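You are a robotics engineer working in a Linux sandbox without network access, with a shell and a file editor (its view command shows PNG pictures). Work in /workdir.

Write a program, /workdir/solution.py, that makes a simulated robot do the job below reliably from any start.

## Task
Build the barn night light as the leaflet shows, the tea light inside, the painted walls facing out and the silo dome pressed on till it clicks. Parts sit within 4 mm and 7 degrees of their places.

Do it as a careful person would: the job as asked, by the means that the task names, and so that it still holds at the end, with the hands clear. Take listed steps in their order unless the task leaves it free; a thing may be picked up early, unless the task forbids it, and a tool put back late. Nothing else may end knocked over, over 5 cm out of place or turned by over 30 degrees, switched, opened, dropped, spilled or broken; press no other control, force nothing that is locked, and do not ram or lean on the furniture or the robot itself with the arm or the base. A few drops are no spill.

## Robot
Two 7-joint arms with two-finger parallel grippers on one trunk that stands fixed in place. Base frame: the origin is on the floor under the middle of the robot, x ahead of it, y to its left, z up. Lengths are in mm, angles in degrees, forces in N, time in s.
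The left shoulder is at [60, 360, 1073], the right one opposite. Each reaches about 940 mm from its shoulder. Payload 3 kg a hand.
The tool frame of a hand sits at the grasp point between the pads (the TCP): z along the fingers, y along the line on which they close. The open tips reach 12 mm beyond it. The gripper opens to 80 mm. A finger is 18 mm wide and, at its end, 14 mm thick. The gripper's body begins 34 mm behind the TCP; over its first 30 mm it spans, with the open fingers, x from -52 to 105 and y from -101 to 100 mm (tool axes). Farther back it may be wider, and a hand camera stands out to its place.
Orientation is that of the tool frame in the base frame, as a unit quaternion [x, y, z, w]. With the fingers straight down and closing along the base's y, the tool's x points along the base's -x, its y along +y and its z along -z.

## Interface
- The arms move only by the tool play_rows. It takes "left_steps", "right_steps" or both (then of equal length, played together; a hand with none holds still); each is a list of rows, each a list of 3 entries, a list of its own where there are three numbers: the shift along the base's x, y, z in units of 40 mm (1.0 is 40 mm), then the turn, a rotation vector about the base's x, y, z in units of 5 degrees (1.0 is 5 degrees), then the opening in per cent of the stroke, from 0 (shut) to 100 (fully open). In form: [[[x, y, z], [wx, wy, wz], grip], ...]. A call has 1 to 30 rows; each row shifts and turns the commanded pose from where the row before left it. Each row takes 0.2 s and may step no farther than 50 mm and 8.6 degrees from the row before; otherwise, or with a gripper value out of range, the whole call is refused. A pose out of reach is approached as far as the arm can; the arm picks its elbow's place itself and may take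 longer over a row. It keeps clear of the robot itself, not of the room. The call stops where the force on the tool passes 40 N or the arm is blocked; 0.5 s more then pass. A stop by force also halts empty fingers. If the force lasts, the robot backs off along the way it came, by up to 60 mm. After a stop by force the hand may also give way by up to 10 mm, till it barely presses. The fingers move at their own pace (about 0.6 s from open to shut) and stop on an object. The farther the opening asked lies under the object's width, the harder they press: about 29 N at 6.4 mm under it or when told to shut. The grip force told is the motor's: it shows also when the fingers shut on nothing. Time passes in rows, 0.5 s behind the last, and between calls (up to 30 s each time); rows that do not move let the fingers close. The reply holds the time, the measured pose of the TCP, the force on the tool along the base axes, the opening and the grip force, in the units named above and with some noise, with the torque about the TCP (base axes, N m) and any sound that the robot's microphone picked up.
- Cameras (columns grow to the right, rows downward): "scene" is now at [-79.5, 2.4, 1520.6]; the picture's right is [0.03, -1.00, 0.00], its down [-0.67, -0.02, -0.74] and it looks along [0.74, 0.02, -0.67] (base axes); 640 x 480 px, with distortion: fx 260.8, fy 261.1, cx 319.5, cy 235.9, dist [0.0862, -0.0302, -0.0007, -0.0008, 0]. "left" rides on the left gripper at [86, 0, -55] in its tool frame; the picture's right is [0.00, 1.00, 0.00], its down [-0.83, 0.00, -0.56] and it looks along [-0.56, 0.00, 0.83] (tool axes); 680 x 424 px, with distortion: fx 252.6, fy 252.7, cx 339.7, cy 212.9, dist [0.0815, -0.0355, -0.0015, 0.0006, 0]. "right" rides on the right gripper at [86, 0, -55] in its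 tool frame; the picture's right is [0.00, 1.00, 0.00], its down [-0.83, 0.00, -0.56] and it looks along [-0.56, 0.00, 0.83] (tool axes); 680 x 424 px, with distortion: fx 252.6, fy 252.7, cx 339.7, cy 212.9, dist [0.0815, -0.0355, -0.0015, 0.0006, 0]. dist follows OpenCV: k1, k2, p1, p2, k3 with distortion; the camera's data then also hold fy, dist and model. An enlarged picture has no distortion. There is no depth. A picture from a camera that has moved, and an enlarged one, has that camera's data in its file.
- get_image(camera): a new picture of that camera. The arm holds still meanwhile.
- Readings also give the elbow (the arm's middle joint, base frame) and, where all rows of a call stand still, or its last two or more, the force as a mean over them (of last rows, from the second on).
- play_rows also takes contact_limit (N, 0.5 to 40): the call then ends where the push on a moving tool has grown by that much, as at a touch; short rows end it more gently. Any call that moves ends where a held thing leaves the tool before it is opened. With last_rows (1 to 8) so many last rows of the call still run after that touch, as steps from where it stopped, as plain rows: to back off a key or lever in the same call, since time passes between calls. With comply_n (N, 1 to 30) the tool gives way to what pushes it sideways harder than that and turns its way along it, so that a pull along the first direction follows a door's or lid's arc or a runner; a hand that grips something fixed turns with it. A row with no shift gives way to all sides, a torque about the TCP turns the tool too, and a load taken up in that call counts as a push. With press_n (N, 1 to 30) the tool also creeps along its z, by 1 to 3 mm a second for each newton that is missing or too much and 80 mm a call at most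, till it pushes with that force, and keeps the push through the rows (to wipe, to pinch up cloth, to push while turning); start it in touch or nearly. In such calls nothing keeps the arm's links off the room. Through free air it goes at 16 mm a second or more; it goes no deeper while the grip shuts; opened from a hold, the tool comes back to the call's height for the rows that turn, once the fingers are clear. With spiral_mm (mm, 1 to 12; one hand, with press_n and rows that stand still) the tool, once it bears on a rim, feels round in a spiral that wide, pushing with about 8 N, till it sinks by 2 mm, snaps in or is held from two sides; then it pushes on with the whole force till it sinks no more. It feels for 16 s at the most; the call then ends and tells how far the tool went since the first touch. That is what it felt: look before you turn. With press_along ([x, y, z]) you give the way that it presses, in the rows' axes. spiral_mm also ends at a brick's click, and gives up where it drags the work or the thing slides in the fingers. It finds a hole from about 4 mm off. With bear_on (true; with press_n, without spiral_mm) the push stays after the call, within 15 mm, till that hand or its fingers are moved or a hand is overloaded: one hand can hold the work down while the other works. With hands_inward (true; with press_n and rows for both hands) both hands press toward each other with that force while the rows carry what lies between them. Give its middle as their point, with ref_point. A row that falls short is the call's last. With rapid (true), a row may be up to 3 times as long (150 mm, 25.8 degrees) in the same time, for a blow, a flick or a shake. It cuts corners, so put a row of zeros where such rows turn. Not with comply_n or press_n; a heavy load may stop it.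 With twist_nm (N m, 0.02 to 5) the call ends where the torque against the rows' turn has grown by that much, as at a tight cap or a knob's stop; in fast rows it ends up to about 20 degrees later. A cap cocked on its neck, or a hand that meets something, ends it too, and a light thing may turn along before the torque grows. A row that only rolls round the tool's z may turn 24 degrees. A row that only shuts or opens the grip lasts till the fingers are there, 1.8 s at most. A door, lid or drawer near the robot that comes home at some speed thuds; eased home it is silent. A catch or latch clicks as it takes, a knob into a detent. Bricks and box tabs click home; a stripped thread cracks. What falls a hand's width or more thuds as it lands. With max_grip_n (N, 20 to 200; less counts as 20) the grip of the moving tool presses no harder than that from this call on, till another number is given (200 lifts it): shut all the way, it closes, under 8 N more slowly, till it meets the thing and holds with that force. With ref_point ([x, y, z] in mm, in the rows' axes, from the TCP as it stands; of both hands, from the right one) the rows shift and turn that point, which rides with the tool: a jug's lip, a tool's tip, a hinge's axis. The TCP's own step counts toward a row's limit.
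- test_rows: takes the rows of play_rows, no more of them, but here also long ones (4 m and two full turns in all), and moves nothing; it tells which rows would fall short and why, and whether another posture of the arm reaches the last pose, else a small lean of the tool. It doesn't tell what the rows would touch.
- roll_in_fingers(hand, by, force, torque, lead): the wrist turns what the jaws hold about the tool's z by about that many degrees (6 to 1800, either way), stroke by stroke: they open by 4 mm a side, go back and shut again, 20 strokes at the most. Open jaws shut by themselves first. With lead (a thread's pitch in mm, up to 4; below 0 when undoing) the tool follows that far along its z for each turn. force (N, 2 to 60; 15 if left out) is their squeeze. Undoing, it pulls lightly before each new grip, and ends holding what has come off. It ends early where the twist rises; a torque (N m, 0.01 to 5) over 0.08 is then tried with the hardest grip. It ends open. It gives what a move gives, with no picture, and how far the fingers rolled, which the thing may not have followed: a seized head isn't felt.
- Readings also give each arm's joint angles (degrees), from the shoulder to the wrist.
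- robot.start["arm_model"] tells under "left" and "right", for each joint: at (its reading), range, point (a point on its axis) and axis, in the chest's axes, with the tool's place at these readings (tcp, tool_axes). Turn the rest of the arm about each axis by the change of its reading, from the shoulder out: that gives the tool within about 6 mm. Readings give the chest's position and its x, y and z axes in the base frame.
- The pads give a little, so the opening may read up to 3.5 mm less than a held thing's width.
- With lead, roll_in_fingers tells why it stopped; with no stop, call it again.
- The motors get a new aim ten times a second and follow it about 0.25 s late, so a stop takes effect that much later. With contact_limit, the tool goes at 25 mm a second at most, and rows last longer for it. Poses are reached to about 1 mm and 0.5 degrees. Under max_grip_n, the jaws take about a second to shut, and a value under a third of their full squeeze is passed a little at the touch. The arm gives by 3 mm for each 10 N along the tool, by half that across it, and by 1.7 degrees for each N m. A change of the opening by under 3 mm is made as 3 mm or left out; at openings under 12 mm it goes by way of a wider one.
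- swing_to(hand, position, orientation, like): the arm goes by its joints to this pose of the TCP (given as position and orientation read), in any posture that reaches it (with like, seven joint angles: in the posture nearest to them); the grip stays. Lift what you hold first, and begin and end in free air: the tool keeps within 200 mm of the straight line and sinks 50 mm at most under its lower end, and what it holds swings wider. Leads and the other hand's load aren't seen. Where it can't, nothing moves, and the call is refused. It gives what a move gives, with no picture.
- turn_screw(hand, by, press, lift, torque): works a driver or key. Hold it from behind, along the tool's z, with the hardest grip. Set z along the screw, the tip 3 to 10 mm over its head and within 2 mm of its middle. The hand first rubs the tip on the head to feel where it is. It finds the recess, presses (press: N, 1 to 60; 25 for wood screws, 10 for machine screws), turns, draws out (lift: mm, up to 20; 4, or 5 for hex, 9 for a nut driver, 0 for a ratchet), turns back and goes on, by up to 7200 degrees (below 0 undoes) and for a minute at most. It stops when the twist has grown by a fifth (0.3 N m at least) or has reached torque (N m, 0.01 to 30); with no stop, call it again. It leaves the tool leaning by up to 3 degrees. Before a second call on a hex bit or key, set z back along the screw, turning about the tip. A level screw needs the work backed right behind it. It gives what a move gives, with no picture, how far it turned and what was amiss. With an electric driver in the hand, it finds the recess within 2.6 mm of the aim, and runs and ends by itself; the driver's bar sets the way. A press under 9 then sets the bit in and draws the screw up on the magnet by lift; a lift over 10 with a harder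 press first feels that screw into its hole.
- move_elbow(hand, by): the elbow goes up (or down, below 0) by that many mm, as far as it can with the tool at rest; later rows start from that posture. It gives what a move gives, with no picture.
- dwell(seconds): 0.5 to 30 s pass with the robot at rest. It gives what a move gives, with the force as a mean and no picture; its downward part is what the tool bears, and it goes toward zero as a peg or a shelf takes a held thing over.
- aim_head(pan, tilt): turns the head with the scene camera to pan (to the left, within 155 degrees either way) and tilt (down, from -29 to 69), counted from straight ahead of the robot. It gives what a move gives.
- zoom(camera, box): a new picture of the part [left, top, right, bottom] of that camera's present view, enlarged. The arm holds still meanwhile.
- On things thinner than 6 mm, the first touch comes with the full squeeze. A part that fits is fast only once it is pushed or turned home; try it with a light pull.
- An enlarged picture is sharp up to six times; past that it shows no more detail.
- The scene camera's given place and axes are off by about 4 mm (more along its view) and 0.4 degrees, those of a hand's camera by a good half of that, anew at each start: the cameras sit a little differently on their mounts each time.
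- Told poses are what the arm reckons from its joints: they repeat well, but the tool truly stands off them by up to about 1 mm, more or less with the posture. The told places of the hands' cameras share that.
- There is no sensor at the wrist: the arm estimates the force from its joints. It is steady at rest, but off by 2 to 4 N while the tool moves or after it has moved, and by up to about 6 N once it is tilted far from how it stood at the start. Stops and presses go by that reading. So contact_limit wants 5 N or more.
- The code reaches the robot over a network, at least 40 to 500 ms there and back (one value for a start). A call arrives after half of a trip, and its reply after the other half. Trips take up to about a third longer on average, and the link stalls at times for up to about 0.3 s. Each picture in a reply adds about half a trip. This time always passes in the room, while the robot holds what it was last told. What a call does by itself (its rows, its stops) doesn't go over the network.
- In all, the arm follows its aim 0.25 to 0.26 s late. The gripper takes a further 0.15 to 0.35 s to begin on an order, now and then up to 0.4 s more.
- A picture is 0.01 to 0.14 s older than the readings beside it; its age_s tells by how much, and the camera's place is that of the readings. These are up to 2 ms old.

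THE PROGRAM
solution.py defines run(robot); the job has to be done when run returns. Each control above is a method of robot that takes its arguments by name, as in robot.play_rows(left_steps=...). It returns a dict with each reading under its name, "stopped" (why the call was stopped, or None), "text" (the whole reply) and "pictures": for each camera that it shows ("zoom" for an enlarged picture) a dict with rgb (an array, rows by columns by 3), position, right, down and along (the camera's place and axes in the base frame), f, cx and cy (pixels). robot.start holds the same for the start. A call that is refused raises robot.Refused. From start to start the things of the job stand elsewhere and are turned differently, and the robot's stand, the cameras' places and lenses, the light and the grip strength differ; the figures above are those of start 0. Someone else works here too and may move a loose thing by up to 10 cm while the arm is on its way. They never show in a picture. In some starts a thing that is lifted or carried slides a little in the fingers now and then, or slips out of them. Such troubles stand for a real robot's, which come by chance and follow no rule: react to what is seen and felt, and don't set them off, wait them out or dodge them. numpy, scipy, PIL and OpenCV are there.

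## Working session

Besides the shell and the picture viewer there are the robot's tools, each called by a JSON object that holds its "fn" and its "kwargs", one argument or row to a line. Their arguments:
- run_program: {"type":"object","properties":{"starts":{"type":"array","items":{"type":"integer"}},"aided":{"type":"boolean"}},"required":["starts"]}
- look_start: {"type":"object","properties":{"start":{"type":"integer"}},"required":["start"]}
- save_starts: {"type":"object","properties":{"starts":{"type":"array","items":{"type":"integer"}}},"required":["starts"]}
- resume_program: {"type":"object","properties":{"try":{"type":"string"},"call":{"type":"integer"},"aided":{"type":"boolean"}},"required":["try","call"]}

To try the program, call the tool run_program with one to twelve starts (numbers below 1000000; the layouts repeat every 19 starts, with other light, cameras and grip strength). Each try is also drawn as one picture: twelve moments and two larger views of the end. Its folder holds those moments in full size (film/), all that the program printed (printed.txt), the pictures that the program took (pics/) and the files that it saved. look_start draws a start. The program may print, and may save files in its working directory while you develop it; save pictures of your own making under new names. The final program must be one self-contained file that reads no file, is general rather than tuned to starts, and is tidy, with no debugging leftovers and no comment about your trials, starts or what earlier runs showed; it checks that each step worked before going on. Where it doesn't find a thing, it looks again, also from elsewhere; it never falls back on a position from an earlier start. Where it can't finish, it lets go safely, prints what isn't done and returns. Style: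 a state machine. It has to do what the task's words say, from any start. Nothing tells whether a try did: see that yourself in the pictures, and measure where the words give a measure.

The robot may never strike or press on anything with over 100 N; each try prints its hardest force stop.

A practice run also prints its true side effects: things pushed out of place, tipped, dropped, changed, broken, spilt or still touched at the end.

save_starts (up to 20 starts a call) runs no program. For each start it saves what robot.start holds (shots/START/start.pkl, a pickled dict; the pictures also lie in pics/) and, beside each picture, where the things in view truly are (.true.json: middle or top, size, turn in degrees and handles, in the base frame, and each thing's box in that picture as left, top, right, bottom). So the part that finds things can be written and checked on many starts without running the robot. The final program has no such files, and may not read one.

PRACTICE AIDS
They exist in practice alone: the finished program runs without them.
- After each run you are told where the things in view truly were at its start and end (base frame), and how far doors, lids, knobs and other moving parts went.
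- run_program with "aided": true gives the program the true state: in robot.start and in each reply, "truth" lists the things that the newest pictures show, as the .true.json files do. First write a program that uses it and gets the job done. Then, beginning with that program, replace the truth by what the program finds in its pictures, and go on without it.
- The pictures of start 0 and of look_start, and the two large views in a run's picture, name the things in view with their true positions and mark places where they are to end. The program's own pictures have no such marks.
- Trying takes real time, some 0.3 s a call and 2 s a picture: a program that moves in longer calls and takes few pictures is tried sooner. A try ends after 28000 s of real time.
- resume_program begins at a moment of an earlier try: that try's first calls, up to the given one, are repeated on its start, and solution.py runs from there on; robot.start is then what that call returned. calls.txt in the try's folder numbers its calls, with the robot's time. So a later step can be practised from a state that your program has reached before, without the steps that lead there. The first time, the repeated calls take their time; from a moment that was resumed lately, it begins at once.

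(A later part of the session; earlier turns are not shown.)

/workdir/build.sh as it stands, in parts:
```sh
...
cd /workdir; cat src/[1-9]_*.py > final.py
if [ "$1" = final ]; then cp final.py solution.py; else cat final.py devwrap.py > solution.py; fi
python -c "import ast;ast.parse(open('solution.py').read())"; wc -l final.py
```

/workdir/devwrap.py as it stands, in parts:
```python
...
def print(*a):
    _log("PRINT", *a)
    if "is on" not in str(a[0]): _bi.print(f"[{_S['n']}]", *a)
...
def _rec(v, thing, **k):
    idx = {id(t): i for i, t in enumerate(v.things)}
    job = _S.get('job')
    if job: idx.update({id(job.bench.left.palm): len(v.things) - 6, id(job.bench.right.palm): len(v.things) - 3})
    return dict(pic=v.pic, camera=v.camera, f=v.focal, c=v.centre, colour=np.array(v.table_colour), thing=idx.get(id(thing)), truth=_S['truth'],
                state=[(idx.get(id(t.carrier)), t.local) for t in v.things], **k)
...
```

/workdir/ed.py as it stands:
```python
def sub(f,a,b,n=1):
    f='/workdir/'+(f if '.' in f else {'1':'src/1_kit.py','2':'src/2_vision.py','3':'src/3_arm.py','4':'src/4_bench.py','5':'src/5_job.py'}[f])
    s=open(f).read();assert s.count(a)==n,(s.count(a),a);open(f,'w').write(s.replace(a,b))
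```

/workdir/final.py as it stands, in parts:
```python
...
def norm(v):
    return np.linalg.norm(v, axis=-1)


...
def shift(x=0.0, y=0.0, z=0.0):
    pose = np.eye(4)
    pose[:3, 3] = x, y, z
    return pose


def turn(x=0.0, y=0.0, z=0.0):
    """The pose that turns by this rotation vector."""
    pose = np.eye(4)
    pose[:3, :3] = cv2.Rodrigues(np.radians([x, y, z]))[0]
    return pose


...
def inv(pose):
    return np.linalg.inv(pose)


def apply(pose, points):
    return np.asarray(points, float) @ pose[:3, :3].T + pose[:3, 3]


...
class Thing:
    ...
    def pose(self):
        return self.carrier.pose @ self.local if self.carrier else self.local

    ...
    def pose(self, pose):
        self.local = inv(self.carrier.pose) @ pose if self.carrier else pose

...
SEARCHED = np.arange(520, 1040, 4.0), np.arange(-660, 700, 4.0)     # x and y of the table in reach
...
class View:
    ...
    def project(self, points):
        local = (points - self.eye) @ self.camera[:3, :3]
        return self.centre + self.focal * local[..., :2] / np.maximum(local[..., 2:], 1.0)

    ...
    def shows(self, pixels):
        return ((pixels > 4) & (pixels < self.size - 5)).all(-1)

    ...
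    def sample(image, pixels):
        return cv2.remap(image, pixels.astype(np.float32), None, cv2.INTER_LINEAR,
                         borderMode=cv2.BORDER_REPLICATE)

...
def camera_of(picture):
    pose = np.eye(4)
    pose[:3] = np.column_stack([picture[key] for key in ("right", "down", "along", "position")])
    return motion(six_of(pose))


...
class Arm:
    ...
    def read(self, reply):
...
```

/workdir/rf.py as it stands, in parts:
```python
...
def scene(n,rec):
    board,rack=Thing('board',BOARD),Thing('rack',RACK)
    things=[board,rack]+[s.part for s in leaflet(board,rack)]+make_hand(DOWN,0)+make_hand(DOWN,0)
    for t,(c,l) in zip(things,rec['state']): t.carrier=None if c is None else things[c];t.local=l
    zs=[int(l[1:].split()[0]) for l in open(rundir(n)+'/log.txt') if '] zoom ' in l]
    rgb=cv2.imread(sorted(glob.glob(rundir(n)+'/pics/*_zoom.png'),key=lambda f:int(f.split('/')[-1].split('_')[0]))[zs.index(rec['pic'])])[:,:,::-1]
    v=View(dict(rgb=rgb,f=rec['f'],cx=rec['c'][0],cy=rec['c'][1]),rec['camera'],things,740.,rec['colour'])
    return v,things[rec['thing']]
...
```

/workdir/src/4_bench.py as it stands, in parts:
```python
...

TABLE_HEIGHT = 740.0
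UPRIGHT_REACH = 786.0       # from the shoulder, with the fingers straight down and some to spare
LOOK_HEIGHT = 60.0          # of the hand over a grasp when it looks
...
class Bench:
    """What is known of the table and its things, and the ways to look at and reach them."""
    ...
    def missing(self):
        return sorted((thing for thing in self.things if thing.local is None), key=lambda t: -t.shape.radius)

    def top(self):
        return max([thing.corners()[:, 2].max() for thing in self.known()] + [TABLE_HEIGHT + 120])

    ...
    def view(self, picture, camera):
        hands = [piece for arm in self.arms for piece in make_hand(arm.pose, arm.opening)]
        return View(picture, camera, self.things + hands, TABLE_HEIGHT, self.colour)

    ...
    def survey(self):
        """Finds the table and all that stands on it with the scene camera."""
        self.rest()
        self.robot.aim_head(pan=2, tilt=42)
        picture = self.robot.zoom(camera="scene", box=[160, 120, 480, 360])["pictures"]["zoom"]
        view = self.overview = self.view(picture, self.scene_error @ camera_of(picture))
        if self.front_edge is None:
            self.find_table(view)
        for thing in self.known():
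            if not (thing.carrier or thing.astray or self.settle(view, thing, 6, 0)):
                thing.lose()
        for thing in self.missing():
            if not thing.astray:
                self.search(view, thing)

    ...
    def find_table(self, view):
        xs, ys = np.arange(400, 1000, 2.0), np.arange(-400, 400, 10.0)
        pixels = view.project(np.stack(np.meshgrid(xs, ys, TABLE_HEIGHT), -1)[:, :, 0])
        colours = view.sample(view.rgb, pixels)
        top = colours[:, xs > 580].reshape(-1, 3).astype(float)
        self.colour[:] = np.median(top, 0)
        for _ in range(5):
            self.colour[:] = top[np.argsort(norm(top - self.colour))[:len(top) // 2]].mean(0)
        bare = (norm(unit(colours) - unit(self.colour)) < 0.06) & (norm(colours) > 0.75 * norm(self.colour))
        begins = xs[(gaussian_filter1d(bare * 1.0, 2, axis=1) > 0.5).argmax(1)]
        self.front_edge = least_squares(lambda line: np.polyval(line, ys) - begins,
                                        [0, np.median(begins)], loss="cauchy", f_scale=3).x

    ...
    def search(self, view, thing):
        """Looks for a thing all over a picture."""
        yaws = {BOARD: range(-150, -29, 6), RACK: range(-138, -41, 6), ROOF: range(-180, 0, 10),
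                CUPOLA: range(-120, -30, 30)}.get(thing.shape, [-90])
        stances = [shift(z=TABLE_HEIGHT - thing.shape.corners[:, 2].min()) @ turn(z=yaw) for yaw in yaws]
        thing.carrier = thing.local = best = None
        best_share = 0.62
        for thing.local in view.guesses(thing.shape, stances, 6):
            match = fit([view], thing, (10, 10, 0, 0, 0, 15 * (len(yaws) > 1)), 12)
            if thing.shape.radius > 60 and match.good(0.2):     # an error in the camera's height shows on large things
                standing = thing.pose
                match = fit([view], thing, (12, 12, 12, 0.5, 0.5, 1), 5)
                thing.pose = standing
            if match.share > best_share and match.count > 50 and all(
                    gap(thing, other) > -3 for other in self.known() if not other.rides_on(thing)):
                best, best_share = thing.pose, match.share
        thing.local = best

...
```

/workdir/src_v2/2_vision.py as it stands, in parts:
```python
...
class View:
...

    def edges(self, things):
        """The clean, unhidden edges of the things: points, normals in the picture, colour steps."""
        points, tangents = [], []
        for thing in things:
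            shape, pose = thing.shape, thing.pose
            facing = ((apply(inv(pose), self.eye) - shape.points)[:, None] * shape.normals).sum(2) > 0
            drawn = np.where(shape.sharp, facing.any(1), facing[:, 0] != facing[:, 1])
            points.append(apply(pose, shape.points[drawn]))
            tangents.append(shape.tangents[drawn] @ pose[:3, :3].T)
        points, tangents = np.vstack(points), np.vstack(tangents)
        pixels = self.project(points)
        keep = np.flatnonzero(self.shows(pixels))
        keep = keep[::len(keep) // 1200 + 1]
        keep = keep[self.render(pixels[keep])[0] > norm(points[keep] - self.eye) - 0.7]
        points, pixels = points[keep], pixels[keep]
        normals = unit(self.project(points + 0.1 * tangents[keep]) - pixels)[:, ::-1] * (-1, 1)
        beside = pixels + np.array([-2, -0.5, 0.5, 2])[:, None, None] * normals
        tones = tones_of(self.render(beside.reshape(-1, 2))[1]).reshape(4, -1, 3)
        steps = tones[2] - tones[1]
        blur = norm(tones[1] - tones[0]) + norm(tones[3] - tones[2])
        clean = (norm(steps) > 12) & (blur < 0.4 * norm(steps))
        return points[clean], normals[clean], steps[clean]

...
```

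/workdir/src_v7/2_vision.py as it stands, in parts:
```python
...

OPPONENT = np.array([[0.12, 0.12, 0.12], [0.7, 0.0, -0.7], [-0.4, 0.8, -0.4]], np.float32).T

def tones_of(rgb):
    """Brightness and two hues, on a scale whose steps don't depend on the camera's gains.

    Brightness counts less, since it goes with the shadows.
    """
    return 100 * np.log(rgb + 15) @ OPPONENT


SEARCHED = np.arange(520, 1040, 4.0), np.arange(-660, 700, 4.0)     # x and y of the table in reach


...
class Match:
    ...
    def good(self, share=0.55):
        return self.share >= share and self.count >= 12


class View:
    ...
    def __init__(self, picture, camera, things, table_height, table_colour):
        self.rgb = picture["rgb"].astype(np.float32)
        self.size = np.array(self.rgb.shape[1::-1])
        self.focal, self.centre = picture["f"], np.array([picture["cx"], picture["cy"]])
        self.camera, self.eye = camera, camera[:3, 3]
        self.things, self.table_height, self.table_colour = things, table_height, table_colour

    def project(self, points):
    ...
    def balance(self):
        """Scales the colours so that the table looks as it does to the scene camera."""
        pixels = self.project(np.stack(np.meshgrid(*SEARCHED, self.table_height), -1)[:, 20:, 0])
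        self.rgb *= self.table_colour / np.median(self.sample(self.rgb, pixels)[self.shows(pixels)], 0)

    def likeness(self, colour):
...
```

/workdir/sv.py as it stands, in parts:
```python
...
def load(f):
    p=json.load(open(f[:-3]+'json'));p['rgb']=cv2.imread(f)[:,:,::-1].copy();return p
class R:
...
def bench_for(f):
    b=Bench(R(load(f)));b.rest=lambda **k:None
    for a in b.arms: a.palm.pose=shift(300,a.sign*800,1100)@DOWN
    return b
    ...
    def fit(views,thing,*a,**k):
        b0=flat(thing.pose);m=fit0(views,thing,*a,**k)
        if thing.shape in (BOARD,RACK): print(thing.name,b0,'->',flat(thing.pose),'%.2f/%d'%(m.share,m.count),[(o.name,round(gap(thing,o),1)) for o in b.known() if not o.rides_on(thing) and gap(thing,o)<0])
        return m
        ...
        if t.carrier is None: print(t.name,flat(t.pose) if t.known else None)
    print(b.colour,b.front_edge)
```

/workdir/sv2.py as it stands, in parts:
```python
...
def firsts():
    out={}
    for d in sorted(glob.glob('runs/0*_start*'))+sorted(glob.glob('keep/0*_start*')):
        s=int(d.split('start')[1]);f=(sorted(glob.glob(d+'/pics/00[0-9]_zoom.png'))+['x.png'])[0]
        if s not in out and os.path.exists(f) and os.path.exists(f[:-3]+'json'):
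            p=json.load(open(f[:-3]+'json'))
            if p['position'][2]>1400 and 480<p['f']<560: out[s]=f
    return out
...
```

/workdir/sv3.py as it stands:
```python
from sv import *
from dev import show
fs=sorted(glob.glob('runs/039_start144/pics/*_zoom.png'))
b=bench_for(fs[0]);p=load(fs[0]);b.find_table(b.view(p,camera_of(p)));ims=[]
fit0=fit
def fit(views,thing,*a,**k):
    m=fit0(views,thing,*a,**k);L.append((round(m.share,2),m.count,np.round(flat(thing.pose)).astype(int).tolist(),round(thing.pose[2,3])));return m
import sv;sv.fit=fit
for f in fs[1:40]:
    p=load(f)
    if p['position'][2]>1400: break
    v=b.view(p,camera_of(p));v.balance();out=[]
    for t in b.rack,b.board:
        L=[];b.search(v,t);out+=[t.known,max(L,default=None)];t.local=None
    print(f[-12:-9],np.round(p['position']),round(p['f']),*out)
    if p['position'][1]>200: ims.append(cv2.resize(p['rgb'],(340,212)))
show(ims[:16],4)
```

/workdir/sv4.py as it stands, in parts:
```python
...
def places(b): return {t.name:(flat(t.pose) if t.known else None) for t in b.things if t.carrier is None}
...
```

{"fn": "save_starts", "kwargs": {
  "starts": [1140,1141,1142,1143,1144,1145,1146,1147,1148,1149,1150,1151,1152,1153,1154,1155,1156,1157,1158,1159]
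}}

```text
shots/1140: start.pkl, pics/000_scene.true.json, pics/000_right.true.json, pics/000_left.true.json
shots/1141: start.pkl, pics/000_scene.true.json, pics/000_right.true.json, pics/000_left.true.json
shots/1142: start.pkl, pics/000_scene.true.json, pics/000_right.true.json, pics/000_left.true.json
shots/1143: start.pkl, pics/000_scene.true.json, pics/000_right.true.json, pics/000_left.true.json
shots/1144: start.pkl, pics/000_scene.true.json, pics/000_right.true.json, pics/000_left.true.json
shots/1145: start.pkl, pics/000_scene.true.json, pics/000_right.true.json, pics/000_left.true.json
shots/1146: start.pkl, pics/000_scene.true.json, pics/000_right.true.json, pics/000_left.true.json
shots/1147: start.pkl, pics/000_scene.true.json, pics/000_right.true.json, pics/000_left.true.json
shots/1148: start.pkl, pics/000_scene.true.json, pics/000_right.true.json, pics/000_left.true.json
shots/1149: start.pkl, pics/000_scene.true.json, pics/000_right.true.json, pics/000_left.true.json
shots/1150: start.pkl, pics/000_scene.true.json, pics/000_right.true.json, pics/000_left.true.json
shots/1151: start.pkl, pics/000_scene.true.json, pics/000_right.true.json, pics/000_left.true.json
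shots/1152: start.pkl, pics/000_scene.true.json, pics/000_right.true.json, pics/000_left.true.json
shots/1153: start.pkl, pics/000_scene.true.json, pics/000_right.true.json, pics/000_left.true.json
shots/1154: start.pkl, pics/000_scene.true.json, pics/000_right.true.json, pics/000_left.true.json
shots/1155: start.pkl, pics/000_scene.true.json, pics/000_right.true.json, pics/000_left.true.json
shots/1156: start.pkl, pics/000_scene.true.json, pics/000_right.true.json, pics/000_left.true.json
shots/1157: start.pkl, pics/000_scene.true.json, pics/000_right.true.json, pics/000_left.true.json
shots/1158: start.pkl, pics/000_scene.true.json, pics/000_right.true.json, pics/000_left.true.json
shots/1159: start.pkl, pics/000_scene.true.json, pics/000_right.true.json, pics/000_left.true.json
```

{"fn": "save_starts", "kwargs": {
  "starts": [1160,1161,1162,1163,1164,1165,1166,1167,1168,1169,1170,1171,1172,1173,1174,1175,1176,1177,1178,1179]
}}

```text
shots/1160: start.pkl, pics/000_scene.true.json, pics/000_right.true.json, pics/000_left.true.json
shots/1161: start.pkl, pics/000_scene.true.json, pics/000_right.true.json, pics/000_left.true.json
shots/1162: start.pkl, pics/000_scene.true.json, pics/000_right.true.json, pics/000_left.true.json
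shots/1163: start.pkl, pics/000_scene.true.json, pics/000_right.true.json, pics/000_left.true.json
shots/1164: start.pkl, pics/000_scene.true.json, pics/000_right.true.json, pics/000_left.true.json
shots/1165: start.pkl, pics/000_scene.true.json, pics/000_right.true.json, pics/000_left.true.json
shots/1166: start.pkl, pics/000_scene.true.json, pics/000_right.true.json, pics/000_left.true.json
shots/1167: start.pkl, pics/000_scene.true.json, pics/000_right.true.json, pics/000_left.true.json
shots/1168: start.pkl, pics/000_scene.true.json, pics/000_right.true.json, pics/000_left.true.json
shots/1169: start.pkl, pics/000_scene.true.json, pics/000_right.true.json, pics/000_left.true.json
shots/1170: start.pkl, pics/000_scene.true.json, pics/000_right.true.json, pics/000_left.true.json
shots/1171: start.pkl, pics/000_scene.true.json, pics/000_right.true.json, pics/000_left.true.json
shots/1172: start.pkl, pics/000_scene.true.json, pics/000_right.true.json, pics/000_left.true.json
shots/1173: start.pkl, pics/000_scene.true.json, pics/000_right.true.json, pics/000_left.true.json
shots/1174: start.pkl, pics/000_scene.true.json, pics/000_right.true.json, pics/000_left.true.json
shots/1175: start.pkl, pics/000_scene.true.json, pics/000_right.true.json, pics/000_left.true.json
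shots/1176: start.pkl, pics/000_scene.true.json, pics/000_right.true.json, pics/000_left.true.json
shots/1177: start.pkl, pics/000_scene.true.json, pics/000_right.true.json, pics/000_left.true.json
shots/1178: start.pkl, pics/000_scene.true.json, pics/000_right.true.json, pics/000_left.true.json
shots/1179: start.pkl, pics/000_scene.true.json, pics/000_right.true.json, pics/000_left.true.json
```

{"fn": "save_starts", "kwargs": {
  "starts": [1180,1181,1182,1183,1184,1185,1186,1187,1188,1189,1190,1191,1192,1193,1194,1195,1196,1197,1198,1199]
}}

```text
shots/1180: start.pkl, pics/000_scene.true.json, pics/000_right.true.json, pics/000_left.true.json
shots/1181: start.pkl, pics/000_scene.true.json, pics/000_right.true.json, pics/000_left.true.json
shots/1182: start.pkl, pics/000_scene.true.json, pics/000_right.true.json, pics/000_left.true.json
shots/1183: start.pkl, pics/000_scene.true.json, pics/000_right.true.json, pics/000_left.true.json
shots/1184: start.pkl, pics/000_scene.true.json, pics/000_right.true.json, pics/000_left.true.json
shots/1185: start.pkl, pics/000_scene.true.json, pics/000_right.true.json, pics/000_left.true.json
shots/1186: start.pkl, pics/000_scene.true.json, pics/000_right.true.json, pics/000_left.true.json
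shots/1187: start.pkl, pics/000_scene.true.json, pics/000_right.true.json, pics/000_left.true.json
shots/1188: start.pkl, pics/000_scene.true.json, pics/000_right.true.json, pics/000_left.true.json
shots/1189: start.pkl, pics/000_scene.true.json, pics/000_right.true.json, pics/000_left.true.json
shots/1190: start.pkl, pics/000_scene.true.json, pics/000_right.true.json, pics/000_left.true.json
shots/1191: start.pkl, pics/000_scene.true.json, pics/000_right.true.json, pics/000_left.true.json
shots/1192: start.pkl, pics/000_scene.true.json, pics/000_right.true.json, pics/000_left.true.json
shots/1193: start.pkl, pics/000_scene.true.json, pics/000_right.true.json, pics/000_left.true.json
shots/1194: start.pkl, pics/000_scene.true.json, pics/000_right.true.json, pics/000_left.true.json
shots/1195: start.pkl, pics/000_scene.true.json, pics/000_right.true.json, pics/000_left.true.json
shots/1196: start.pkl, pics/000_scene.true.json, pics/000_right.true.json, pics/000_left.true.json
shots/1197: start.pkl, pics/000_scene.true.json, pics/000_right.true.json, pics/000_left.true.json
shots/1198: start.pkl, pics/000_scene.true.json, pics/000_right.true.json, pics/000_left.true.json
shots/1199: start.pkl, pics/000_scene.true.json, pics/000_right.true.json, pics/000_left.true.json
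```

```bash
cd /workdir && export OMP_NUM_THREADS=1 && cat > ft.py <<'E'
# features of saved starts: camera errors, light, grain, sharpness
from sv import *
from multiprocessing import Pool
def undist(p,s):
    K=np.array([[p['f'],0,p['cx']],[0,p.get('fy',p['f']),p['cy']],[0,0,1.]]);h,w=p['rgb'].shape[:2]
    N=np.array([[p['f']*s,0,w*s/2],[0,p['f']*s,h*s/2],[0,0,1.]])
    m=cv2.initUndistortRectifyMap(K,np.array(p['dist'],float),None,N,(w*s,h*s),cv2.CV_32FC1)
    return dict(p,rgb=cv2.remap(np.ascontiguousarray(p['rgb']),*m,cv2.INTER_CUBIC),f=N[0,0],cx=N[0,2],cy=N[1,2])
def one(s):
    st=pickle.load(open(f'shots/{s}/start.pkl','rb'));r=R(None);r.start=st;b=Bench(r);o={'s':s}
    T=json.load(open(f'shots/{s}/pics/000_scene.true.json'))['things']
    bd=[t for t in T if 'board' in t['name']][0];g=[t for t in T if 'gable' in t['name']]
    B=shift(*bd['centre'][:2],762)@turn(z=bd['yaw']);K=shift(*np.mean([t['centre'][:2] for t in g],0),758)@turn(z=g[0]['yaw'])@shift(0,-105.5)
    b.colour[:]=(118,140,150)
    for c in('scene','left','right'):
        p=st['pictures'][c]
        if 'dist' not in p: p=dict(p,**{k:v for k,v in json.load(open(f'shots/{s}/pics/000_{c}.json')).items() if k in('dist','fy')})
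        b.board.local,b.rack.local=B,K
        q=undist(p,2 if c=='scene' else 1);v=b.view(q,camera_of(q))
        px=v.project(np.stack(np.meshgrid(np.arange(600,900,4.),np.arange(-550,550,4.),740),-1)[:,:,0]);col=np.median(v.sample(v.rgb,px)[v.shows(px)],0)
        gray=p['rgb'].astype(np.float32);mask=cv2.erode((norm(cv2.GaussianBlur(gray,(0,0),1.5)-col)<25).astype(np.uint8),np.ones((7,7)))>0
        o[c+'_bright']=col.mean();o[c+'_rb']=np.log(col[0]/col[2]);o[c+'_g']=np.log(col[1]**2/col[0]/col[2]);o[c+'_f']=p['f']
        o[c+'_noise']=(gray-cv2.GaussianBlur(gray,(0,0),2))[mask].std()
        y=gray.mean(2);g1,g2=(np.hypot(*np.gradient(cv2.GaussianBlur(y,(0,0),k))) for k in(.3,2));m=g2>np.percentile(g2,98);o[c+'_sharp']=np.sqrt((g1[m]**2).mean()/(g2[m]**2).mean())
        t=b.rack if c=='left' else b.board;P=t.pose
        for reach in (12,30):
            t.local=P;m=fit([v],t,(10,10,10,.6,.6,1),reach)
            if m.share>.5: break
        o[c+'_share']=m.share;d=t.pose[:3,3]-P[:3,3];o[c+'_err']=norm(d) if m.share>.4 else np.nan;o[c+'_dz']=d[2] if m.share>.4 else np.nan
    o['chest']=norm(np.array(st['chest position'])-(0,0,1073))
    for h in('left','right'):
        for i in range(3): o[h+'_p%d'%i]=st[h+'_position'][i]
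    return o
if __name__=='__main__':
    with Pool(2) as P: O=P.map(one,range(1000,1200))
    pickle.dump(O,open('ft.pkl','wb'))
    for k in O[0]:
        if k=='s': continue
        a=np.array([o[k] for o in O]);ok=np.flatnonzero(np.isfinite(a));i=ok[np.argsort(a[ok])]
        print('%-13s %.2f sd %.2f'%(k,a[ok].mean(),a[ok].std()),'low',' '.join('%d:%.2f'%(1000+j,a[j]) for j in i[:3]),'high',' '.join('%d:%.2f'%(1000+j,a[j]) for j in i[-3:]))
E
timeout 570 python ft.py
```

```text
scene_bright  124.04 sd 11.16 low 1151:81.95 1105:91.28 1080:99.89 high 1040:152.70 1006:159.57 1078:162.08
scene_rb      -0.00 sd 0.09 low 1175:-0.21 1130:-0.21 1079:-0.20 high 1161:0.21 1142:0.21 1000:0.47
scene_g       0.13 sd 0.06 low 1000:-0.01 1107:0.00 1138:0.01 high 1112:0.25 1090:0.25 1014:0.26
scene_f       275.33 sd 24.21 low 1077:243.60 1045:244.00 1193:244.10 high 1164:328.90 1033:329.10 1101:329.90
scene_noise   2.24 sd 0.52 low 1033:1.33 1185:1.36 1084:1.37 high 1183:3.61 1140:3.76 1196:4.15
scene_sharp   2.19 sd 0.14 low 1107:1.94 1023:1.95 1001:1.96 high 1059:2.44 1078:2.45 1088:2.46
scene_share   0.91 sd 0.04 low 1107:0.74 1110:0.78 1097:0.79 high 1113:0.96 1076:0.97 1078:0.97
scene_err     8.33 sd 3.19 low 1175:1.03 1040:1.23 1023:1.71 high 1134:16.69 1164:16.92 1030:21.69
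scene_dz      0.18 sd 4.63 low 1198:-11.20 1182:-10.90 1155:-10.75 high 1103:10.50 1168:11.37 1114:11.44
left_bright   110.60 sd 10.72 low 1032:80.70 1073:83.91 1155:87.08 high 1111:141.34 1141:144.15 1099:145.57
left_rb       0.27 sd 0.11 low 1168:-0.04 1092:-0.02 1163:-0.01 high 1157:0.47 1170:0.49 1037:0.53
left_g        0.34 sd 0.06 low 1076:0.16 1000:0.18 1114:0.19 high 1040:0.45 1098:0.46 1155:0.47
left_f        252.60 sd 0.00 low 1000:252.60 1001:252.60 1002:252.60 high 1197:252.60 1198:252.60 1199:252.60
left_noise    1.97 sd 0.40 low 1022:1.03 1138:1.20 1112:1.25 high 1010:2.93 1189:2.97 1123:2.97
left_sharp    2.09 sd 0.21 low 1125:1.63 1000:1.69 1174:1.70 high 1116:2.53 1177:2.55 1139:2.57
left_share    0.89 sd 0.03 low 1026:0.76 1125:0.77 1010:0.77 high 1098:0.95 1003:0.95 1187:0.98
left_err      4.13 sd 1.65 low 1022:0.65 1143:0.90 1150:1.01 high 1197:8.21 1149:8.35 1066:9.75
left_dz       -1.52 sd 2.70 low 1066:-7.67 1038:-7.53 1161:-7.21 high 1182:5.54 1149:5.65 1032:6.32
right_bright  125.77 sd 12.22 low 1163:86.70 1071:96.52 1093:97.39 high 1139:162.65 1057:166.07 1087:167.04
right_rb      -0.05 sd 0.11 low 1170:-0.25 1177:-0.23 1030:-0.23 high 1199:0.25 1188:0.26 1161:0.29
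right_g       0.11 sd 0.08 low 1062:-0.04 1138:-0.02 1114:-0.01 high 1161:0.33 1150:0.34 1188:0.34
right_f       252.60 sd 0.00 low 1000:252.60 1001:252.60 1002:252.60 high 1197:252.60 1198:252.60 1199:252.60
right_noise   2.08 sd 0.43 low 1012:1.23 1040:1.28 1107:1.28 high 1029:2.87 1127:3.01 1028:3.14
right_sharp   2.10 sd 0.19 low 1165:1.73 1019:1.75 1119:1.76 high 1080:2.50 1066:2.50 1028:2.50
right_share   0.96 sd 0.02 low 1080:0.86 1156:0.87 1160:0.88 high 1149:1.00 1144:1.00 1163:1.00
right_err     3.73 sd 1.61 low 1168:0.54 1118:0.97 1038:1.10 high 1199:7.94 1187:8.08 1112:9.45
right_dz      -0.54 sd 2.42 low 1190:-6.34 1195:-6.29 1187:-5.68 high 1196:4.58 1055:4.85 1028:5.16
chest         0.17 sd 0.07 low 1001:0.00 1023:0.00 1056:0.00 high 1109:0.35 1005:0.36 1194:0.37
left_p0       497.28 sd 101.72 low 1171:325.00 1019:325.10 1190:325.10 high 1101:647.20 1022:650.60 1074:666.80
left_p1       366.37 sd 195.12 low 1169:116.40 1109:124.30 1150:133.60 high 1019:685.70 1095:685.70 1038:686.00
left_p2       1036.85 sd 32.69 low 1021:983.40 1067:983.90 1093:984.10 high 1016:1091.60 1068:1092.00 1160:1092.00
right_p0      563.63 sd 51.58 low 1035:461.10 1064:464.90 1150:468.00 high 1116:663.00 1022:663.40 1019:667.90
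right_p1      -219.20 sd 49.47 low 1131:-367.90 1074:-344.40 1187:-333.40 high 1005:-102.70 1195:-100.10 1038:-96.40
right_p2      1037.48 sd 31.13 low 1015:982.40 1034:982.50 1004:983.80 high 1013:1090.40 1110:1091.20 1181:1091.40
```

```bash
cd /workdir && python - <<'E'
import cv2,numpy as np
S=[1151,1078,1000,1161,1196,1107,1030,1101,1077,1066,1112,1125]
ims=[]
for s in S:
    a=cv2.resize(cv2.imread(f'shots/{s}/pics/000_scene.png'),(320,240),interpolation=cv2.INTER_AREA);cv2.putText(a,str(s),(5,22),0,.7,(0,255,255),2)
    h=np.vstack([cv2.resize(cv2.imread(f'shots/{s}/pics/000_{c}.png'),(192,120),interpolation=cv2.INTER_AREA) for c in('left','right')]);ims.append(np.hstack([a,h]))
cv2.imwrite('m.png',np.vstack([np.hstack(ims[i:i+3]) for i in range(0,12,3)]))
E
```

```text
(no output)
```

View /workdir/m.png

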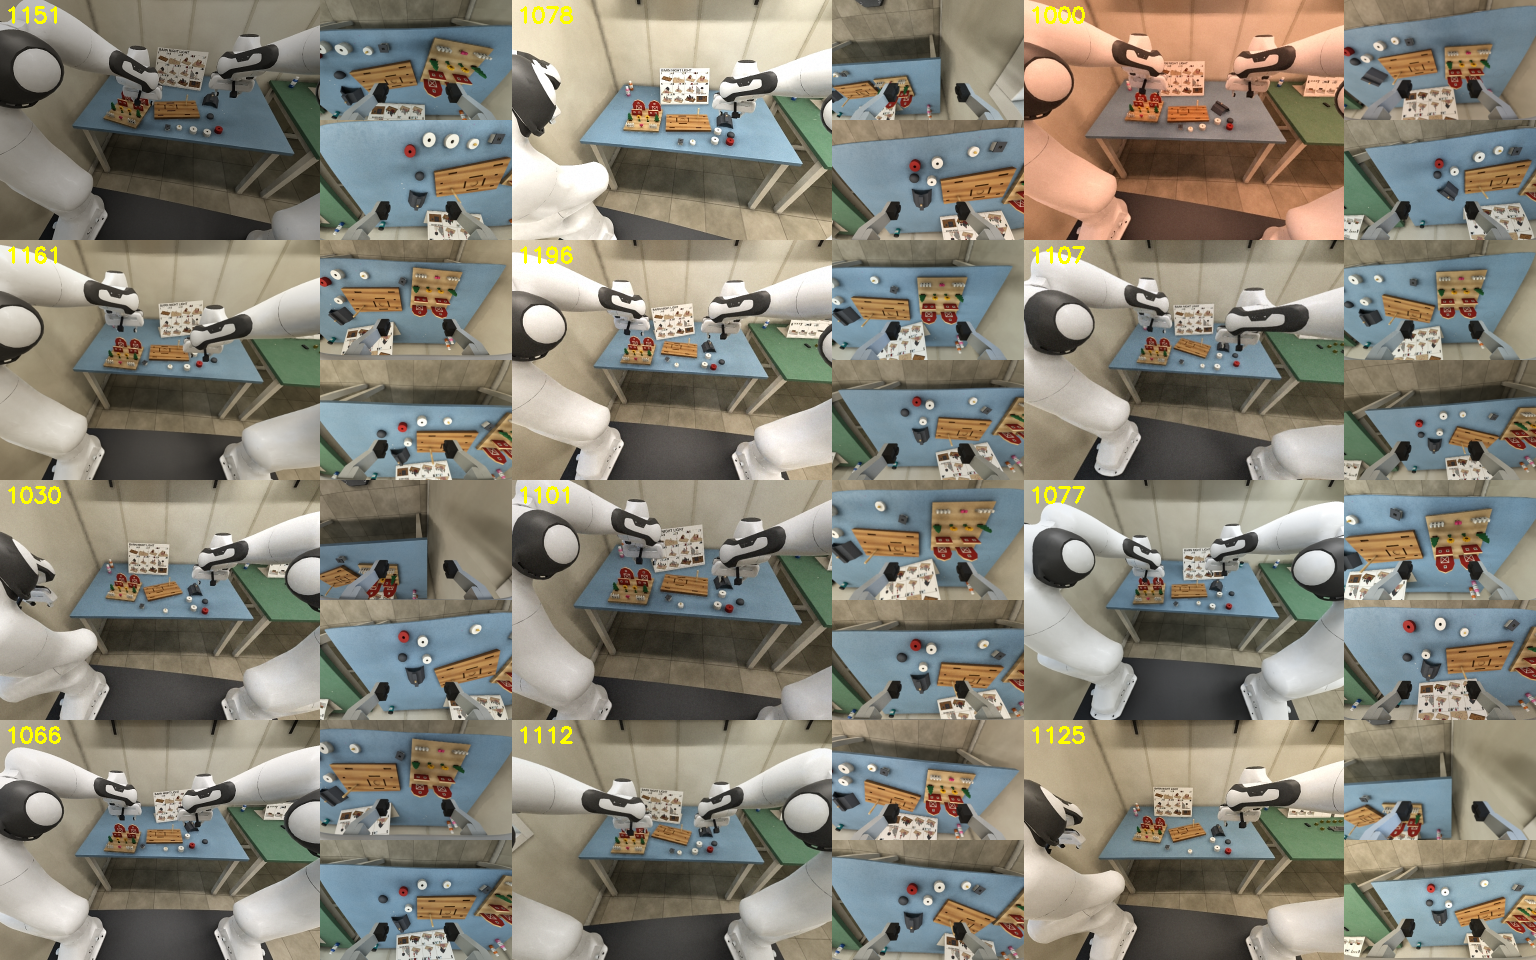

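```bash
cd /workdir && export OMP_NUM_THREADS=1 && cat > sv5.py <<'E'
# survey under colour casts / exposure; the reference is the plain survey
from sv import *
import sv,sv2
from multiprocessing import Pool
from sv4 import places
G={'orange':(1.25,.95,.78),'blue':(.8,1,1.25),'green':(.9,1.15,.9),'magenta':(1.08,.85,1.08),'dark':(.58,)*3,'bright':(1.45,)*3}
def one(a):
    s,f=a;b=bench_for(f);b.survey();ref=places(b);edge=b.front_edge;out=[]
    for n,g in G.items():
        b=bench_for(f);b.robot.p['rgb']=np.clip(b.robot.p['rgb']*np.array(g),0,255).astype(np.uint8);b.survey();P=places(b)
        bad=[k+('?' if v is None else '!') for k,v in P.items() if v is None or min(norm(v[:2]-w[:2]) for m,w in ref.items() if m[-10:]==k[-10:])>4]
        if abs(b.front_edge[1]-edge[1])>8: bad.append('edge %d'%(b.front_edge[1]-edge[1]))
        if bad: out.append((n,bad))
    return s,out
if __name__=='__main__':
    F=sv2.firsts();S=list(F)[int(sys.argv[1])::6]
    with Pool(2) as P:
        for r in P.imap(one,[(s,F[s]) for s in S]): print(*r,flush=True)
E
timeout 575 python sv5.py 0; sed -n 195,238p src/1_kit.py | grep -n "WOOD\|WHITE\|= (" | head
```

```text
20 [('orange', ['rack?', 'cupola?', 'upper white ring?']), ('blue', ['tea light?', 'roof?', 'cupola?', 'lower white ring?', 'upper white ring?', 'dome?']), ('green', ['cupola?', 'lower white ring?', 'upper white ring?']), ('magenta', ['cupola?', 'dome?']), ('bright', ['red ring?'])]
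9 [('orange', ['rack?', 'roof?', 'cupola?', 'lower white ring?', 'upper white ring?']), ('blue', ['tea light?', 'roof?', 'cupola?', 'lower white ring?', 'upper white ring?', 'dome?']), ('green', ['cupola?']), ('magenta', ['cupola?']), ('bright', ['cupola?'])]
25 [('orange', ['rack?', 'cupola?']), ('blue', ['tea light?', 'roof?', 'cupola?', 'lower white ring?', 'upper white ring?', 'dome?']), ('green', ['cupola?', 'upper white ring?']), ('magenta', ['roof?', 'cupola?']), ('bright', ['tea light?', 'cupola!'])]
18 [('orange', ['rack?', 'cupola?', 'upper white ring?']), ('blue', ['tea light?', 'roof?', 'cupola?', 'lower white ring?', 'upper white ring?', 'dome?']), ('green', ['cupola?']), ('magenta', ['roof?', 'cupola?']), ('dark', ['dome?'])]
49 [('orange', ['board?', 'rack?', 'tea light?', 'cupola?', 'lower white ring?', 'upper white ring?', 'dome?']), ('blue', ['roof?', 'lower white ring?', 'upper white ring?', 'dome?']), ('green', ['cupola?', 'lower white ring!', 'red ring?']), ('magenta', ['roof?', 'cupola?', 'dome?']), ('dark', ['lower white ring?', 'upper white ring?', 'dome?']), ('bright', ['cupola?'])]
57 [('orange', ['rack?', 'cupola?']), ('blue', ['tea light?', 'roof?', 'cupola?', 'lower white ring?', 'upper white ring?', 'dome?']), ('green', ['cupola?', 'lower white ring?', 'upper white ring?']), ('magenta', ['roof?', 'cupola?', 'dome?']), ('bright', ['cupola?', 'red ring?'])]
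67 [('orange', ['rack?', 'tea light?', 'cupola?', 'lower white ring?', 'upper white ring?']), ('blue', ['tea light?', 'roof?', 'cupola?', 'lower white ring?', 'upper white ring?', 'dome?']), ('green', ['cupola?']), ('magenta', ['roof?', 'cupola?', 'dome?']), ('bright', ['cupola?', 'red ring?'])]
83 [('orange', ['rack?', 'tea light?', 'roof?', 'cupola?', 'lower white ring?', 'upper white ring?', 'dome?']), ('blue', ['board!', 'tea light?', 'roof?', 'cupola?', 'lower white ring?', 'upper white ring?', 'dome?']), ('green', ['roof?', 'cupola?', 'upper white ring?']), ('magenta', ['roof?', 'cupola?', 'upper white ring?', 'dome?']), ('dark', ['roof?', 'upper white ring?', 'dome?'])]
90 [('orange', ['rack?', 'tea light?', 'cupola?', 'lower white ring?', 'upper white ring?']), ('blue', ['tea light?', 'roof?', 'cupola?', 'lower white ring?', 'upper white ring?', 'dome?']), ('green', ['cupola?', 'upper white ring?']), ('magenta', ['roof?', 'cupola?', 'dome?']), ('bright', ['cupola?', 'red ring?'])]
102 [('orange', ['board?', 'rack?', 'cupola?', 'upper white ring?']), ('blue', ['board!', 'tea light?', 'roof?', 'cupola?', 'lower white ring?', 'upper white ring?', 'dome?', 'edge 186']), ('green', ['cupola?', 'lower white ring?', 'upper white ring?']), ('magenta', ['board!', 'cupola?', 'lower white ring?', 'upper white ring?']), ('dark', ['board!', 'upper white ring?', 'dome?']), ('bright', ['tea light?', 'cupola?', 'upper white ring!'])]
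114 [('orange', ['rack?', 'cupola?', 'upper white ring?']), ('blue', ['tea light?', 'roof?', 'cupola?', 'lower white ring?', 'upper white ring?', 'dome?']), ('green', ['cupola?', 'upper white ring?']), ('magenta', ['roof?', 'cupola?']), ('bright', ['cupola?'])]
126 [('orange', ['rack?', 'cupola?', 'lower white ring?', 'upper white ring?']), ('blue', ['tea light?', 'roof?', 'cupola?', 'lower white ring?', 'upper white ring?', 'dome?']), ('green', ['cupola!', 'lower white ring?', 'upper white ring?']), ('magenta', ['roof?', 'cupola?', 'dome?']), ('dark', ['upper white ring?'])]
136 [('orange', ['rack?', 'cupola?', 'upper white ring?']), ('blue', ['tea light?', 'roof?', 'cupola?', 'lower white ring?', 'upper white ring?', 'dome?']), ('green', ['rack!', 'cupola?', 'upper white ring?']), ('magenta', ['roof?', 'cupola?']), ('dark', ['rack!']), ('bright', ['red ring?'])]
6:BARN = (-35, 22)
22:    paint(oblong(0, 44, 22, 1.5), WHITE, 2),
23:    *[paint(oblong(x, 22.7, 1.5, 22.7), WHITE, 2) for x in (-20.5, 20.5)])
41:    peg(19, 0, -TAB), box(28, 4, (0, 6), WHITE), box(28, 4, (20, 26), WHITE),
42:    *[plate(oblong(x, 16, 4, 16) + [(x, 37)], WHITE) for x in (-22.5, -7.5, 7.5, 22.5)])
```

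```bash
cd /workdir && export OMP_NUM_THREADS=1 && grep -n "colour\b" src/*.py | grep -v "^src/1_" ; grep -n "table_height\|View(" src/*.py fake.py; grep -n "WHITE\b" src/1_kit.py | head -3; sed -n 190,200p src/1_kit.py; python - <<'E'
from sv import *
import sv2
C=[]
for s,f in sv2.firsts().items():
    b=bench_for(f);p=load(f);v=b.view(p,camera_of(p));b.find_table(v);c=b.colour.copy()
    px=v.project(np.stack(np.meshgrid(*SEARCHED,740),-1)[:,20:,0]);m=np.median(v.sample(v.rgb,px)[v.shows(px)],0)
    C.append(np.r_[c,m/c])
C=np.array(C);print(np.median(C,0),C.std(0),C.min(0),C.max(0),sep='\n')
E
```

```text
src/2_vision.py:31:    def __init__(self, picture, camera, things, table_height, table_colour):
src/2_vision.py:36:        self.things, self.table_height, self.table_colour = things, table_height, table_colour
src/2_vision.py:55:        """The distance and the colour that the models give at these pixels."""
src/2_vision.py:58:        colour = np.tile(self.table_colour, (len(rays), 1))
src/2_vision.py:68:                colour[near[hit]] = coat[hit] * (0.62 + 0.38 * np.maximum(normal[hit] @ pose[2, :3], -0.3))[:, None]
src/2_vision.py:69:        return depth, colour
src/2_vision.py:72:        """The clean, unhidden edges of the things: points, normals in the picture, colour steps.
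src/2_vision.py:158:        self.rgb *= self.table_colour / np.median(self.sample(self.rgb, pixels)[self.shows(pixels)], 0)
src/2_vision.py:160:    def likeness(self, colour):
src/2_vision.py:161:        """A map of how much each pixel looks like this colour, in light or in shade."""
src/2_vision.py:163:        ratio = np.log((smooth + 10) / (np.float32(colour) + 10))
src/2_vision.py:165:        off_hue = norm(ratio - light[..., None]) / (0.16 + 0.3 * np.log(colour).std())
src/2_vision.py:177:        """Where on the table the picture has the shape's colour and outline, best first.
src/2_vision.py:182:        alike *= alike > self.likeness(self.table_colour)
src/4_bench.py:95:        self.colour = np.zeros(3)
src/4_bench.py:164:        return View(picture, camera, self.things + hands, TABLE_HEIGHT, self.colour)
src/4_bench.py:193:            view = View(blank, pose @ arm.mount, self.things, TABLE_HEIGHT, self.colour)
src/4_bench.py:264:        self.colour[:] = np.median(top, 0)
src/4_bench.py:266:            self.colour[:] = top[np.argsort(norm(top - self.colour))[:len(top) // 2]].mean(0)
src/4_bench.py:267:        bare = (norm(unit(colours) - unit(self.colour)) < 0.06) & (norm(colours) > 0.75 * norm(self.colour))
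src/4_bench.py:685:        bare = (self.overview.sample(self.overview.likeness(self.colour), pixels) > 0.4) & self.overview.shows(pixels)
src/2_vision.py:31:    def __init__(self, picture, camera, things, table_height, table_colour):
src/2_vision.py:36:        self.things, self.table_height, self.table_colour = things, table_height, table_colour
src/2_vision.py:57:        depth = (self.eye[2] - self.table_height + 3) / np.maximum(-rays[:, 2], 1e-3)
src/2_vision.py:157:        pixels = self.project(np.stack(np.meshgrid(*SEARCHED, self.table_height), -1)[:, 20:, 0])
src/2_vision.py:266:            sunk = thing.corners()[:, 2].min() < views[0].table_height - 5
src/2_vision.py:287:        shown = view.shows(pixels) & (on_table(view.on_level(pixels, view.table_height)) > 4)
src/2_vision.py:306:                thing.local = shift(*seed[:2], views[0].table_height + level) @ turn(z=yaw) @ stance
src/4_bench.py:164:        return View(picture, camera, self.things + hands, TABLE_HEIGHT, self.colour)
src/4_bench.py:193:            view = View(blank, pose @ arm.mount, self.things, TABLE_HEIGHT, self.colour)
83:RED, WHITE, SLATE = (170, 40, 35), (235, 230, 218), (76, 77, 81)
193:    return [paint(oblong(x, z, 7, 7), WHITE, 2), plate(oblong(x, z, 4.5, 4.5), HOLE, (-4.15, 4.05))]
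216:    paint(oblong(0, 44, 22, 1.5), WHITE, 2),


def window(x, z):
    return [paint(oblong(x, z, 7, 7), WHITE, 2), plate(oblong(x, z, 4.5, 4.5), HOLE, (-4.15, 4.05))]


TAB = 9.0
BOARD_SIZE = np.array([160.0, 88.0, 22.0])      # half width, half depth, height
RACK_SIZE = np.array([125.0, 130.0, 18.0])
DOWEL = np.array([78.0, 32.0, 100.0])           # its top
BARN = (-35, 22)
[121.98 144.23 155.61   1.     0.96   0.94]
[ 8.07  8.87 11.09  0.01  0.02  0.03]
[100.89 120.15 130.4    0.97   0.92   0.86]
[137.69 164.26 191.83   1.02   1.01   1.01]
```

```bash
cd /workdir && export OMP_NUM_THREADS=1 && python - <<'E'
from ed import sub
import re
sub('2',"""OPPONENT = np.array""","""TABLE_HEIGHT, TABLE_COLOUR = 740.0, np.array([122.0, 144.0, 156.0])
SEARCHED = np.arange(520, 1040, 4.0), np.arange(-660, 700, 4.0)     # x and y of the table in reach
OPPONENT = np.array""")
sub('2',"""    return 100 * np.log(rgb + 15) @ OPPONENT


SEARCHED = np.arange(520, 1040, 4.0), np.arange(-660, 700, 4.0)     # x and y of the table in reach
""","""    return 100 * np.log(rgb + 15) @ OPPONENT
""")
sub('2',"things, table_height, table_colour):","things):")
sub('2',"""        self.camera, self.eye = camera, camera[:3, 3]
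        self.things, self.table_height, self.table_colour = things, table_height, table_colour
""","""        self.camera, self.eye, self.things = camera, camera[:3, 3], things
""")
sub('2','''        """Scales the colours so that the table looks as it does to the scene camera."""
        pixels = self.project(np.stack(np.meshgrid(*SEARCHED, self.table_height), -1)[:, 20:, 0])
        self.rgb *= self.table_colour / np.median(self.sample(self.rgb, pixels)[self.shows(pixels)], 0)
''','''        """Undoes the camera's exposure and colour cast, going by the table top."""
        pixels = self.project(np.stack(np.meshgrid(*SEARCHED, TABLE_HEIGHT), -1)[60:-60, 15:-10, 0])
        colours = self.sample(self.rgb, pixels)[self.shows(pixels)]
        commonest = np.median(colours, 0)
        for _ in range(5):
            commonest = colours[np.argsort(norm(colours - commonest))[:len(colours) // 2]].mean(0)
        self.rgb *= TABLE_COLOUR / commonest
''')
s=open('src/2_vision.py').read()
s=s.replace('self.table_height','TABLE_HEIGHT').replace('views[0].table_height','TABLE_HEIGHT').replace('view.table_height','TABLE_HEIGHT').replace('self.table_colour','TABLE_COLOUR')
open('src/2_vision.py','w').write(s)
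sub('4',"TABLE_HEIGHT = 740.0\n","")
sub('4',"        self.colour = np.zeros(3)\n","")
sub('4',"self.things + hands, TABLE_HEIGHT, self.colour)","self.things + hands)")
sub('4',"self.things, TABLE_HEIGHT, self.colour)","self.things)")
sub('4',"""        top = colours[:, xs > 580].reshape(-1, 3).astype(float)
        self.colour[:] = np.median(top, 0)
        for _ in range(5):
            self.colour[:] = top[np.argsort(norm(top - self.colour))[:len(top) // 2]].mean(0)
""","")
sub('4',"""camera_of(picture))
        if self.front_edge is None:""","""camera_of(picture))
        view.balance()
        if self.front_edge is None:""")
sub('4',"""        best_share = 0.62
""","""        large = thing.shape.radius > 60     # on such a one an error in the camera's height spoils the match
        best_share = 0.2 if large else 0.62
""")
sub('4',"""            if thing.shape.radius > 60 and match.good(0.2):     # an error in the camera's height shows on large things
                standing = thing.pose
                match = fit([view], thing, (12, 12, 12, 0.5, 0.5, 1), 5)
                thing.pose = standing
""","")
sub('4',"""        thing.local = best

""","""        thing.local = best
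        if large and thing.known:
            thing.local = best if fit([view], thing, (12, 12, 12, 0.5, 0.5, 1), 5).good(0.62) else None

""")
s=open('src/4_bench.py').read().replace('self.colour','TABLE_COLOUR');open('src/4_bench.py','w').write(s)
s=open('devwrap.py').read().replace('np.array(v.table_colour)','TABLE_COLOUR');open('devwrap.py','w').write(s)
s=open('rf.py').read().replace(",things,740.,rec['colour'])",",things)");open('rf.py','w').write(s)
s=open('sv.py').read().replace("b.colour,","");open('sv.py','w').write(s)
E
./build.sh final; grep -n "colour" fake.py; timeout 575 python sv5.py 0
```

```text
2153 final.py
20 []
9 []
25 []
18 []
49 []
57 []
67 []
83 []
90 []
102 [('bright', ['tea light?', 'lower white ring?', 'upper white ring?'])]
114 []
126 []
136 []
```

```bash
cd /workdir && export OMP_NUM_THREADS=1 && cat > sv6.py <<'E'
# plain survey on all first pictures, against the layout's truth
from sv import *
import sv,sv2
from multiprocessing import Pool
from sv4 import places
def one(a):
    s,f=a;b=bench_for(f);b.survey();m1=[t.name for t in b.missing()]
    return s,m1,places(b),b.front_edge
if __name__=='__main__':
    F=sv2.firsts()
    with Pool(2) as P: O=P.map(one,list(F.items()))
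    print('missing',[(o[0],o[1]) for o in O if o[1]])
    for L in range(19):
        G=[o for o in O if o[0]%19==L and not o[1]];rel=[]
        for o in G:
            P=o[2];B=inv(shift(*P['board'][:2])@turn(z=P['board'][2]));q={k:apply(B,(*v[:2],0))[:2] for k,v in P.items()}
            w=q.pop('lower white ring'),q.pop('upper white ring');rel.append(np.r_[np.ravel(list(q.values())),w[0]+w[1],abs(w[0]-w[1]),P['board'][0]-np.polyval(o[3],P['board'][1])])
        rel=np.array(rel);print(L,len(G),np.round(abs(rel-np.median(rel,0)).max(1)).astype(int),end='; ')
E
timeout 575 python sv6.py
```

```text
missing []
0 4 [1 1 4 3]; 1 3 [2 1 0]; 2 5 [2 2 2 0 3]; 3 3 [3 6 0]; 4 5 [4 1 3 8 2]; 5 3 [3 1 0]; 6 3 [5 1 6]; 7 5 [3 4 5 3 0]; 8 2 [3 3]; 9 4 [1 6 1 0]; 10 5 [1 3 5 2 1]; 11 7 [ 5  3  2  5  1  2 11]; 12 4 [1 3 2 1]; 13 5 [4 2 3 3 4]; 14 3 [0 3 4]; 15 4 [3 3 4 1]; 16 5 [3 2 1 4 3]; 17 4 [3 3 1 2]; 18 4 [1 0 3 0]; 
```

```bash
cd /workdir && export OMP_NUM_THREADS=1 && sed -i 's/b.find_table(b.view(p,camera_of(p)));//' sv3.py && timeout 300 python sv3.py | awk '{print}' | cut -c1-140 | grep -E "^(038|041|043|062|098|100|102|118|121|123|128|008|010|110|140|142)"; timeout 250 python fake.py 0 7 2>&1 | tail -3
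```

```text
008 [ 620.  -96. 1060.] 239 False (0.04, 377, [446, 173, -118], 758) True (0.92, 718, [785, 53, -78], 759)
010 [ 638.  109. 1061.] 239 False (0.07, 584, [787, 121, -78], 758) True (0.84, 706, [783, 51, -78], 759)
038 [ 623.  291. 1061.] 239 False (0.06, 575, [858, 150, -140], 758) False None
041 [ 641.  495. 1061.] 239 False (0.13, 587, [816, 93, -78], 758) False None
043 [ 800.  467. 1060.] 239 True (0.66, 444, [702, 389, -101], 755) True (0.74, 644, [781, 51, -78], 758)
062 [ 539.    4. 1061.] 239 True (0.67, 472, [705, 390, -101], 753) True (0.89, 724, [785, 52, -78], 759)
098 [ 624.  291. 1061.] 239 False (0.05, 583, [864, 147, -134], 758) False None
100 [ 642.  496. 1060.] 239 False (0.14, 555, [816, 94, -78], 758) False None
102 [ 800.  468. 1061.] 239 True (0.67, 438, [702, 389, -101], 755) True (0.69, 647, [781, 51, -78], 758)
110 [ 557. -410. 1062.] 239 False (0.25, 473, [826, 22, -78], 767) False (0.62, 611, [784, 57, -78], 759)
118 [ 539.  205. 1061.] 239 False None False None
121 [ 558.  409. 1060.] 239 True (0.86, 559, [704, 388, -101], 755) True (0.81, 699, [784, 49, -78], 758)
123 [ 716.  381. 1060.] 239 True (0.8, 463, [702, 389, -101], 755) True (0.96, 662, [782, 51, -78], 759)
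128 [ 623.  294. 1061.] 239 False (0.06, 574, [868, 150, -135], 758) False None
140 [ 736. -409. 1062.] 239 False (0.09, 470, [812, 49, -105], 758) False (0.54, 711, [781, 57, -77], 759)
142 [ 897. -380. 1062.] 239 False (0.16, 305, [406, -541, -77], 758) False (0.56, 654, [781, 52, -78], 762)
0 HAUL rack [730. 338. -98.]>[722. 362. -98.]; HAUL board [ 803.   -0. -101.]>[ 788.   25. -104.]; aside cupola r [ 628. -396.]; HAUL board [ 788.   25. -104.]>[660.  65. -98.]; All parts are on. {} sim 971s calls 373 cpu 12
7 HAUL rack [736. 287. -99.]>[728. 311. -99.]; aside cupola r [ 556. -204.]; HAUL board [813. -54. -99.]>[ 767.  -15. -112.]; aside cupola r [ 556. -456.]; HAUL board [ 767.  -15. -112.]>[ 628.   20. -100.]; All parts are on. {} sim 1000s calls 386 cpu 12
```

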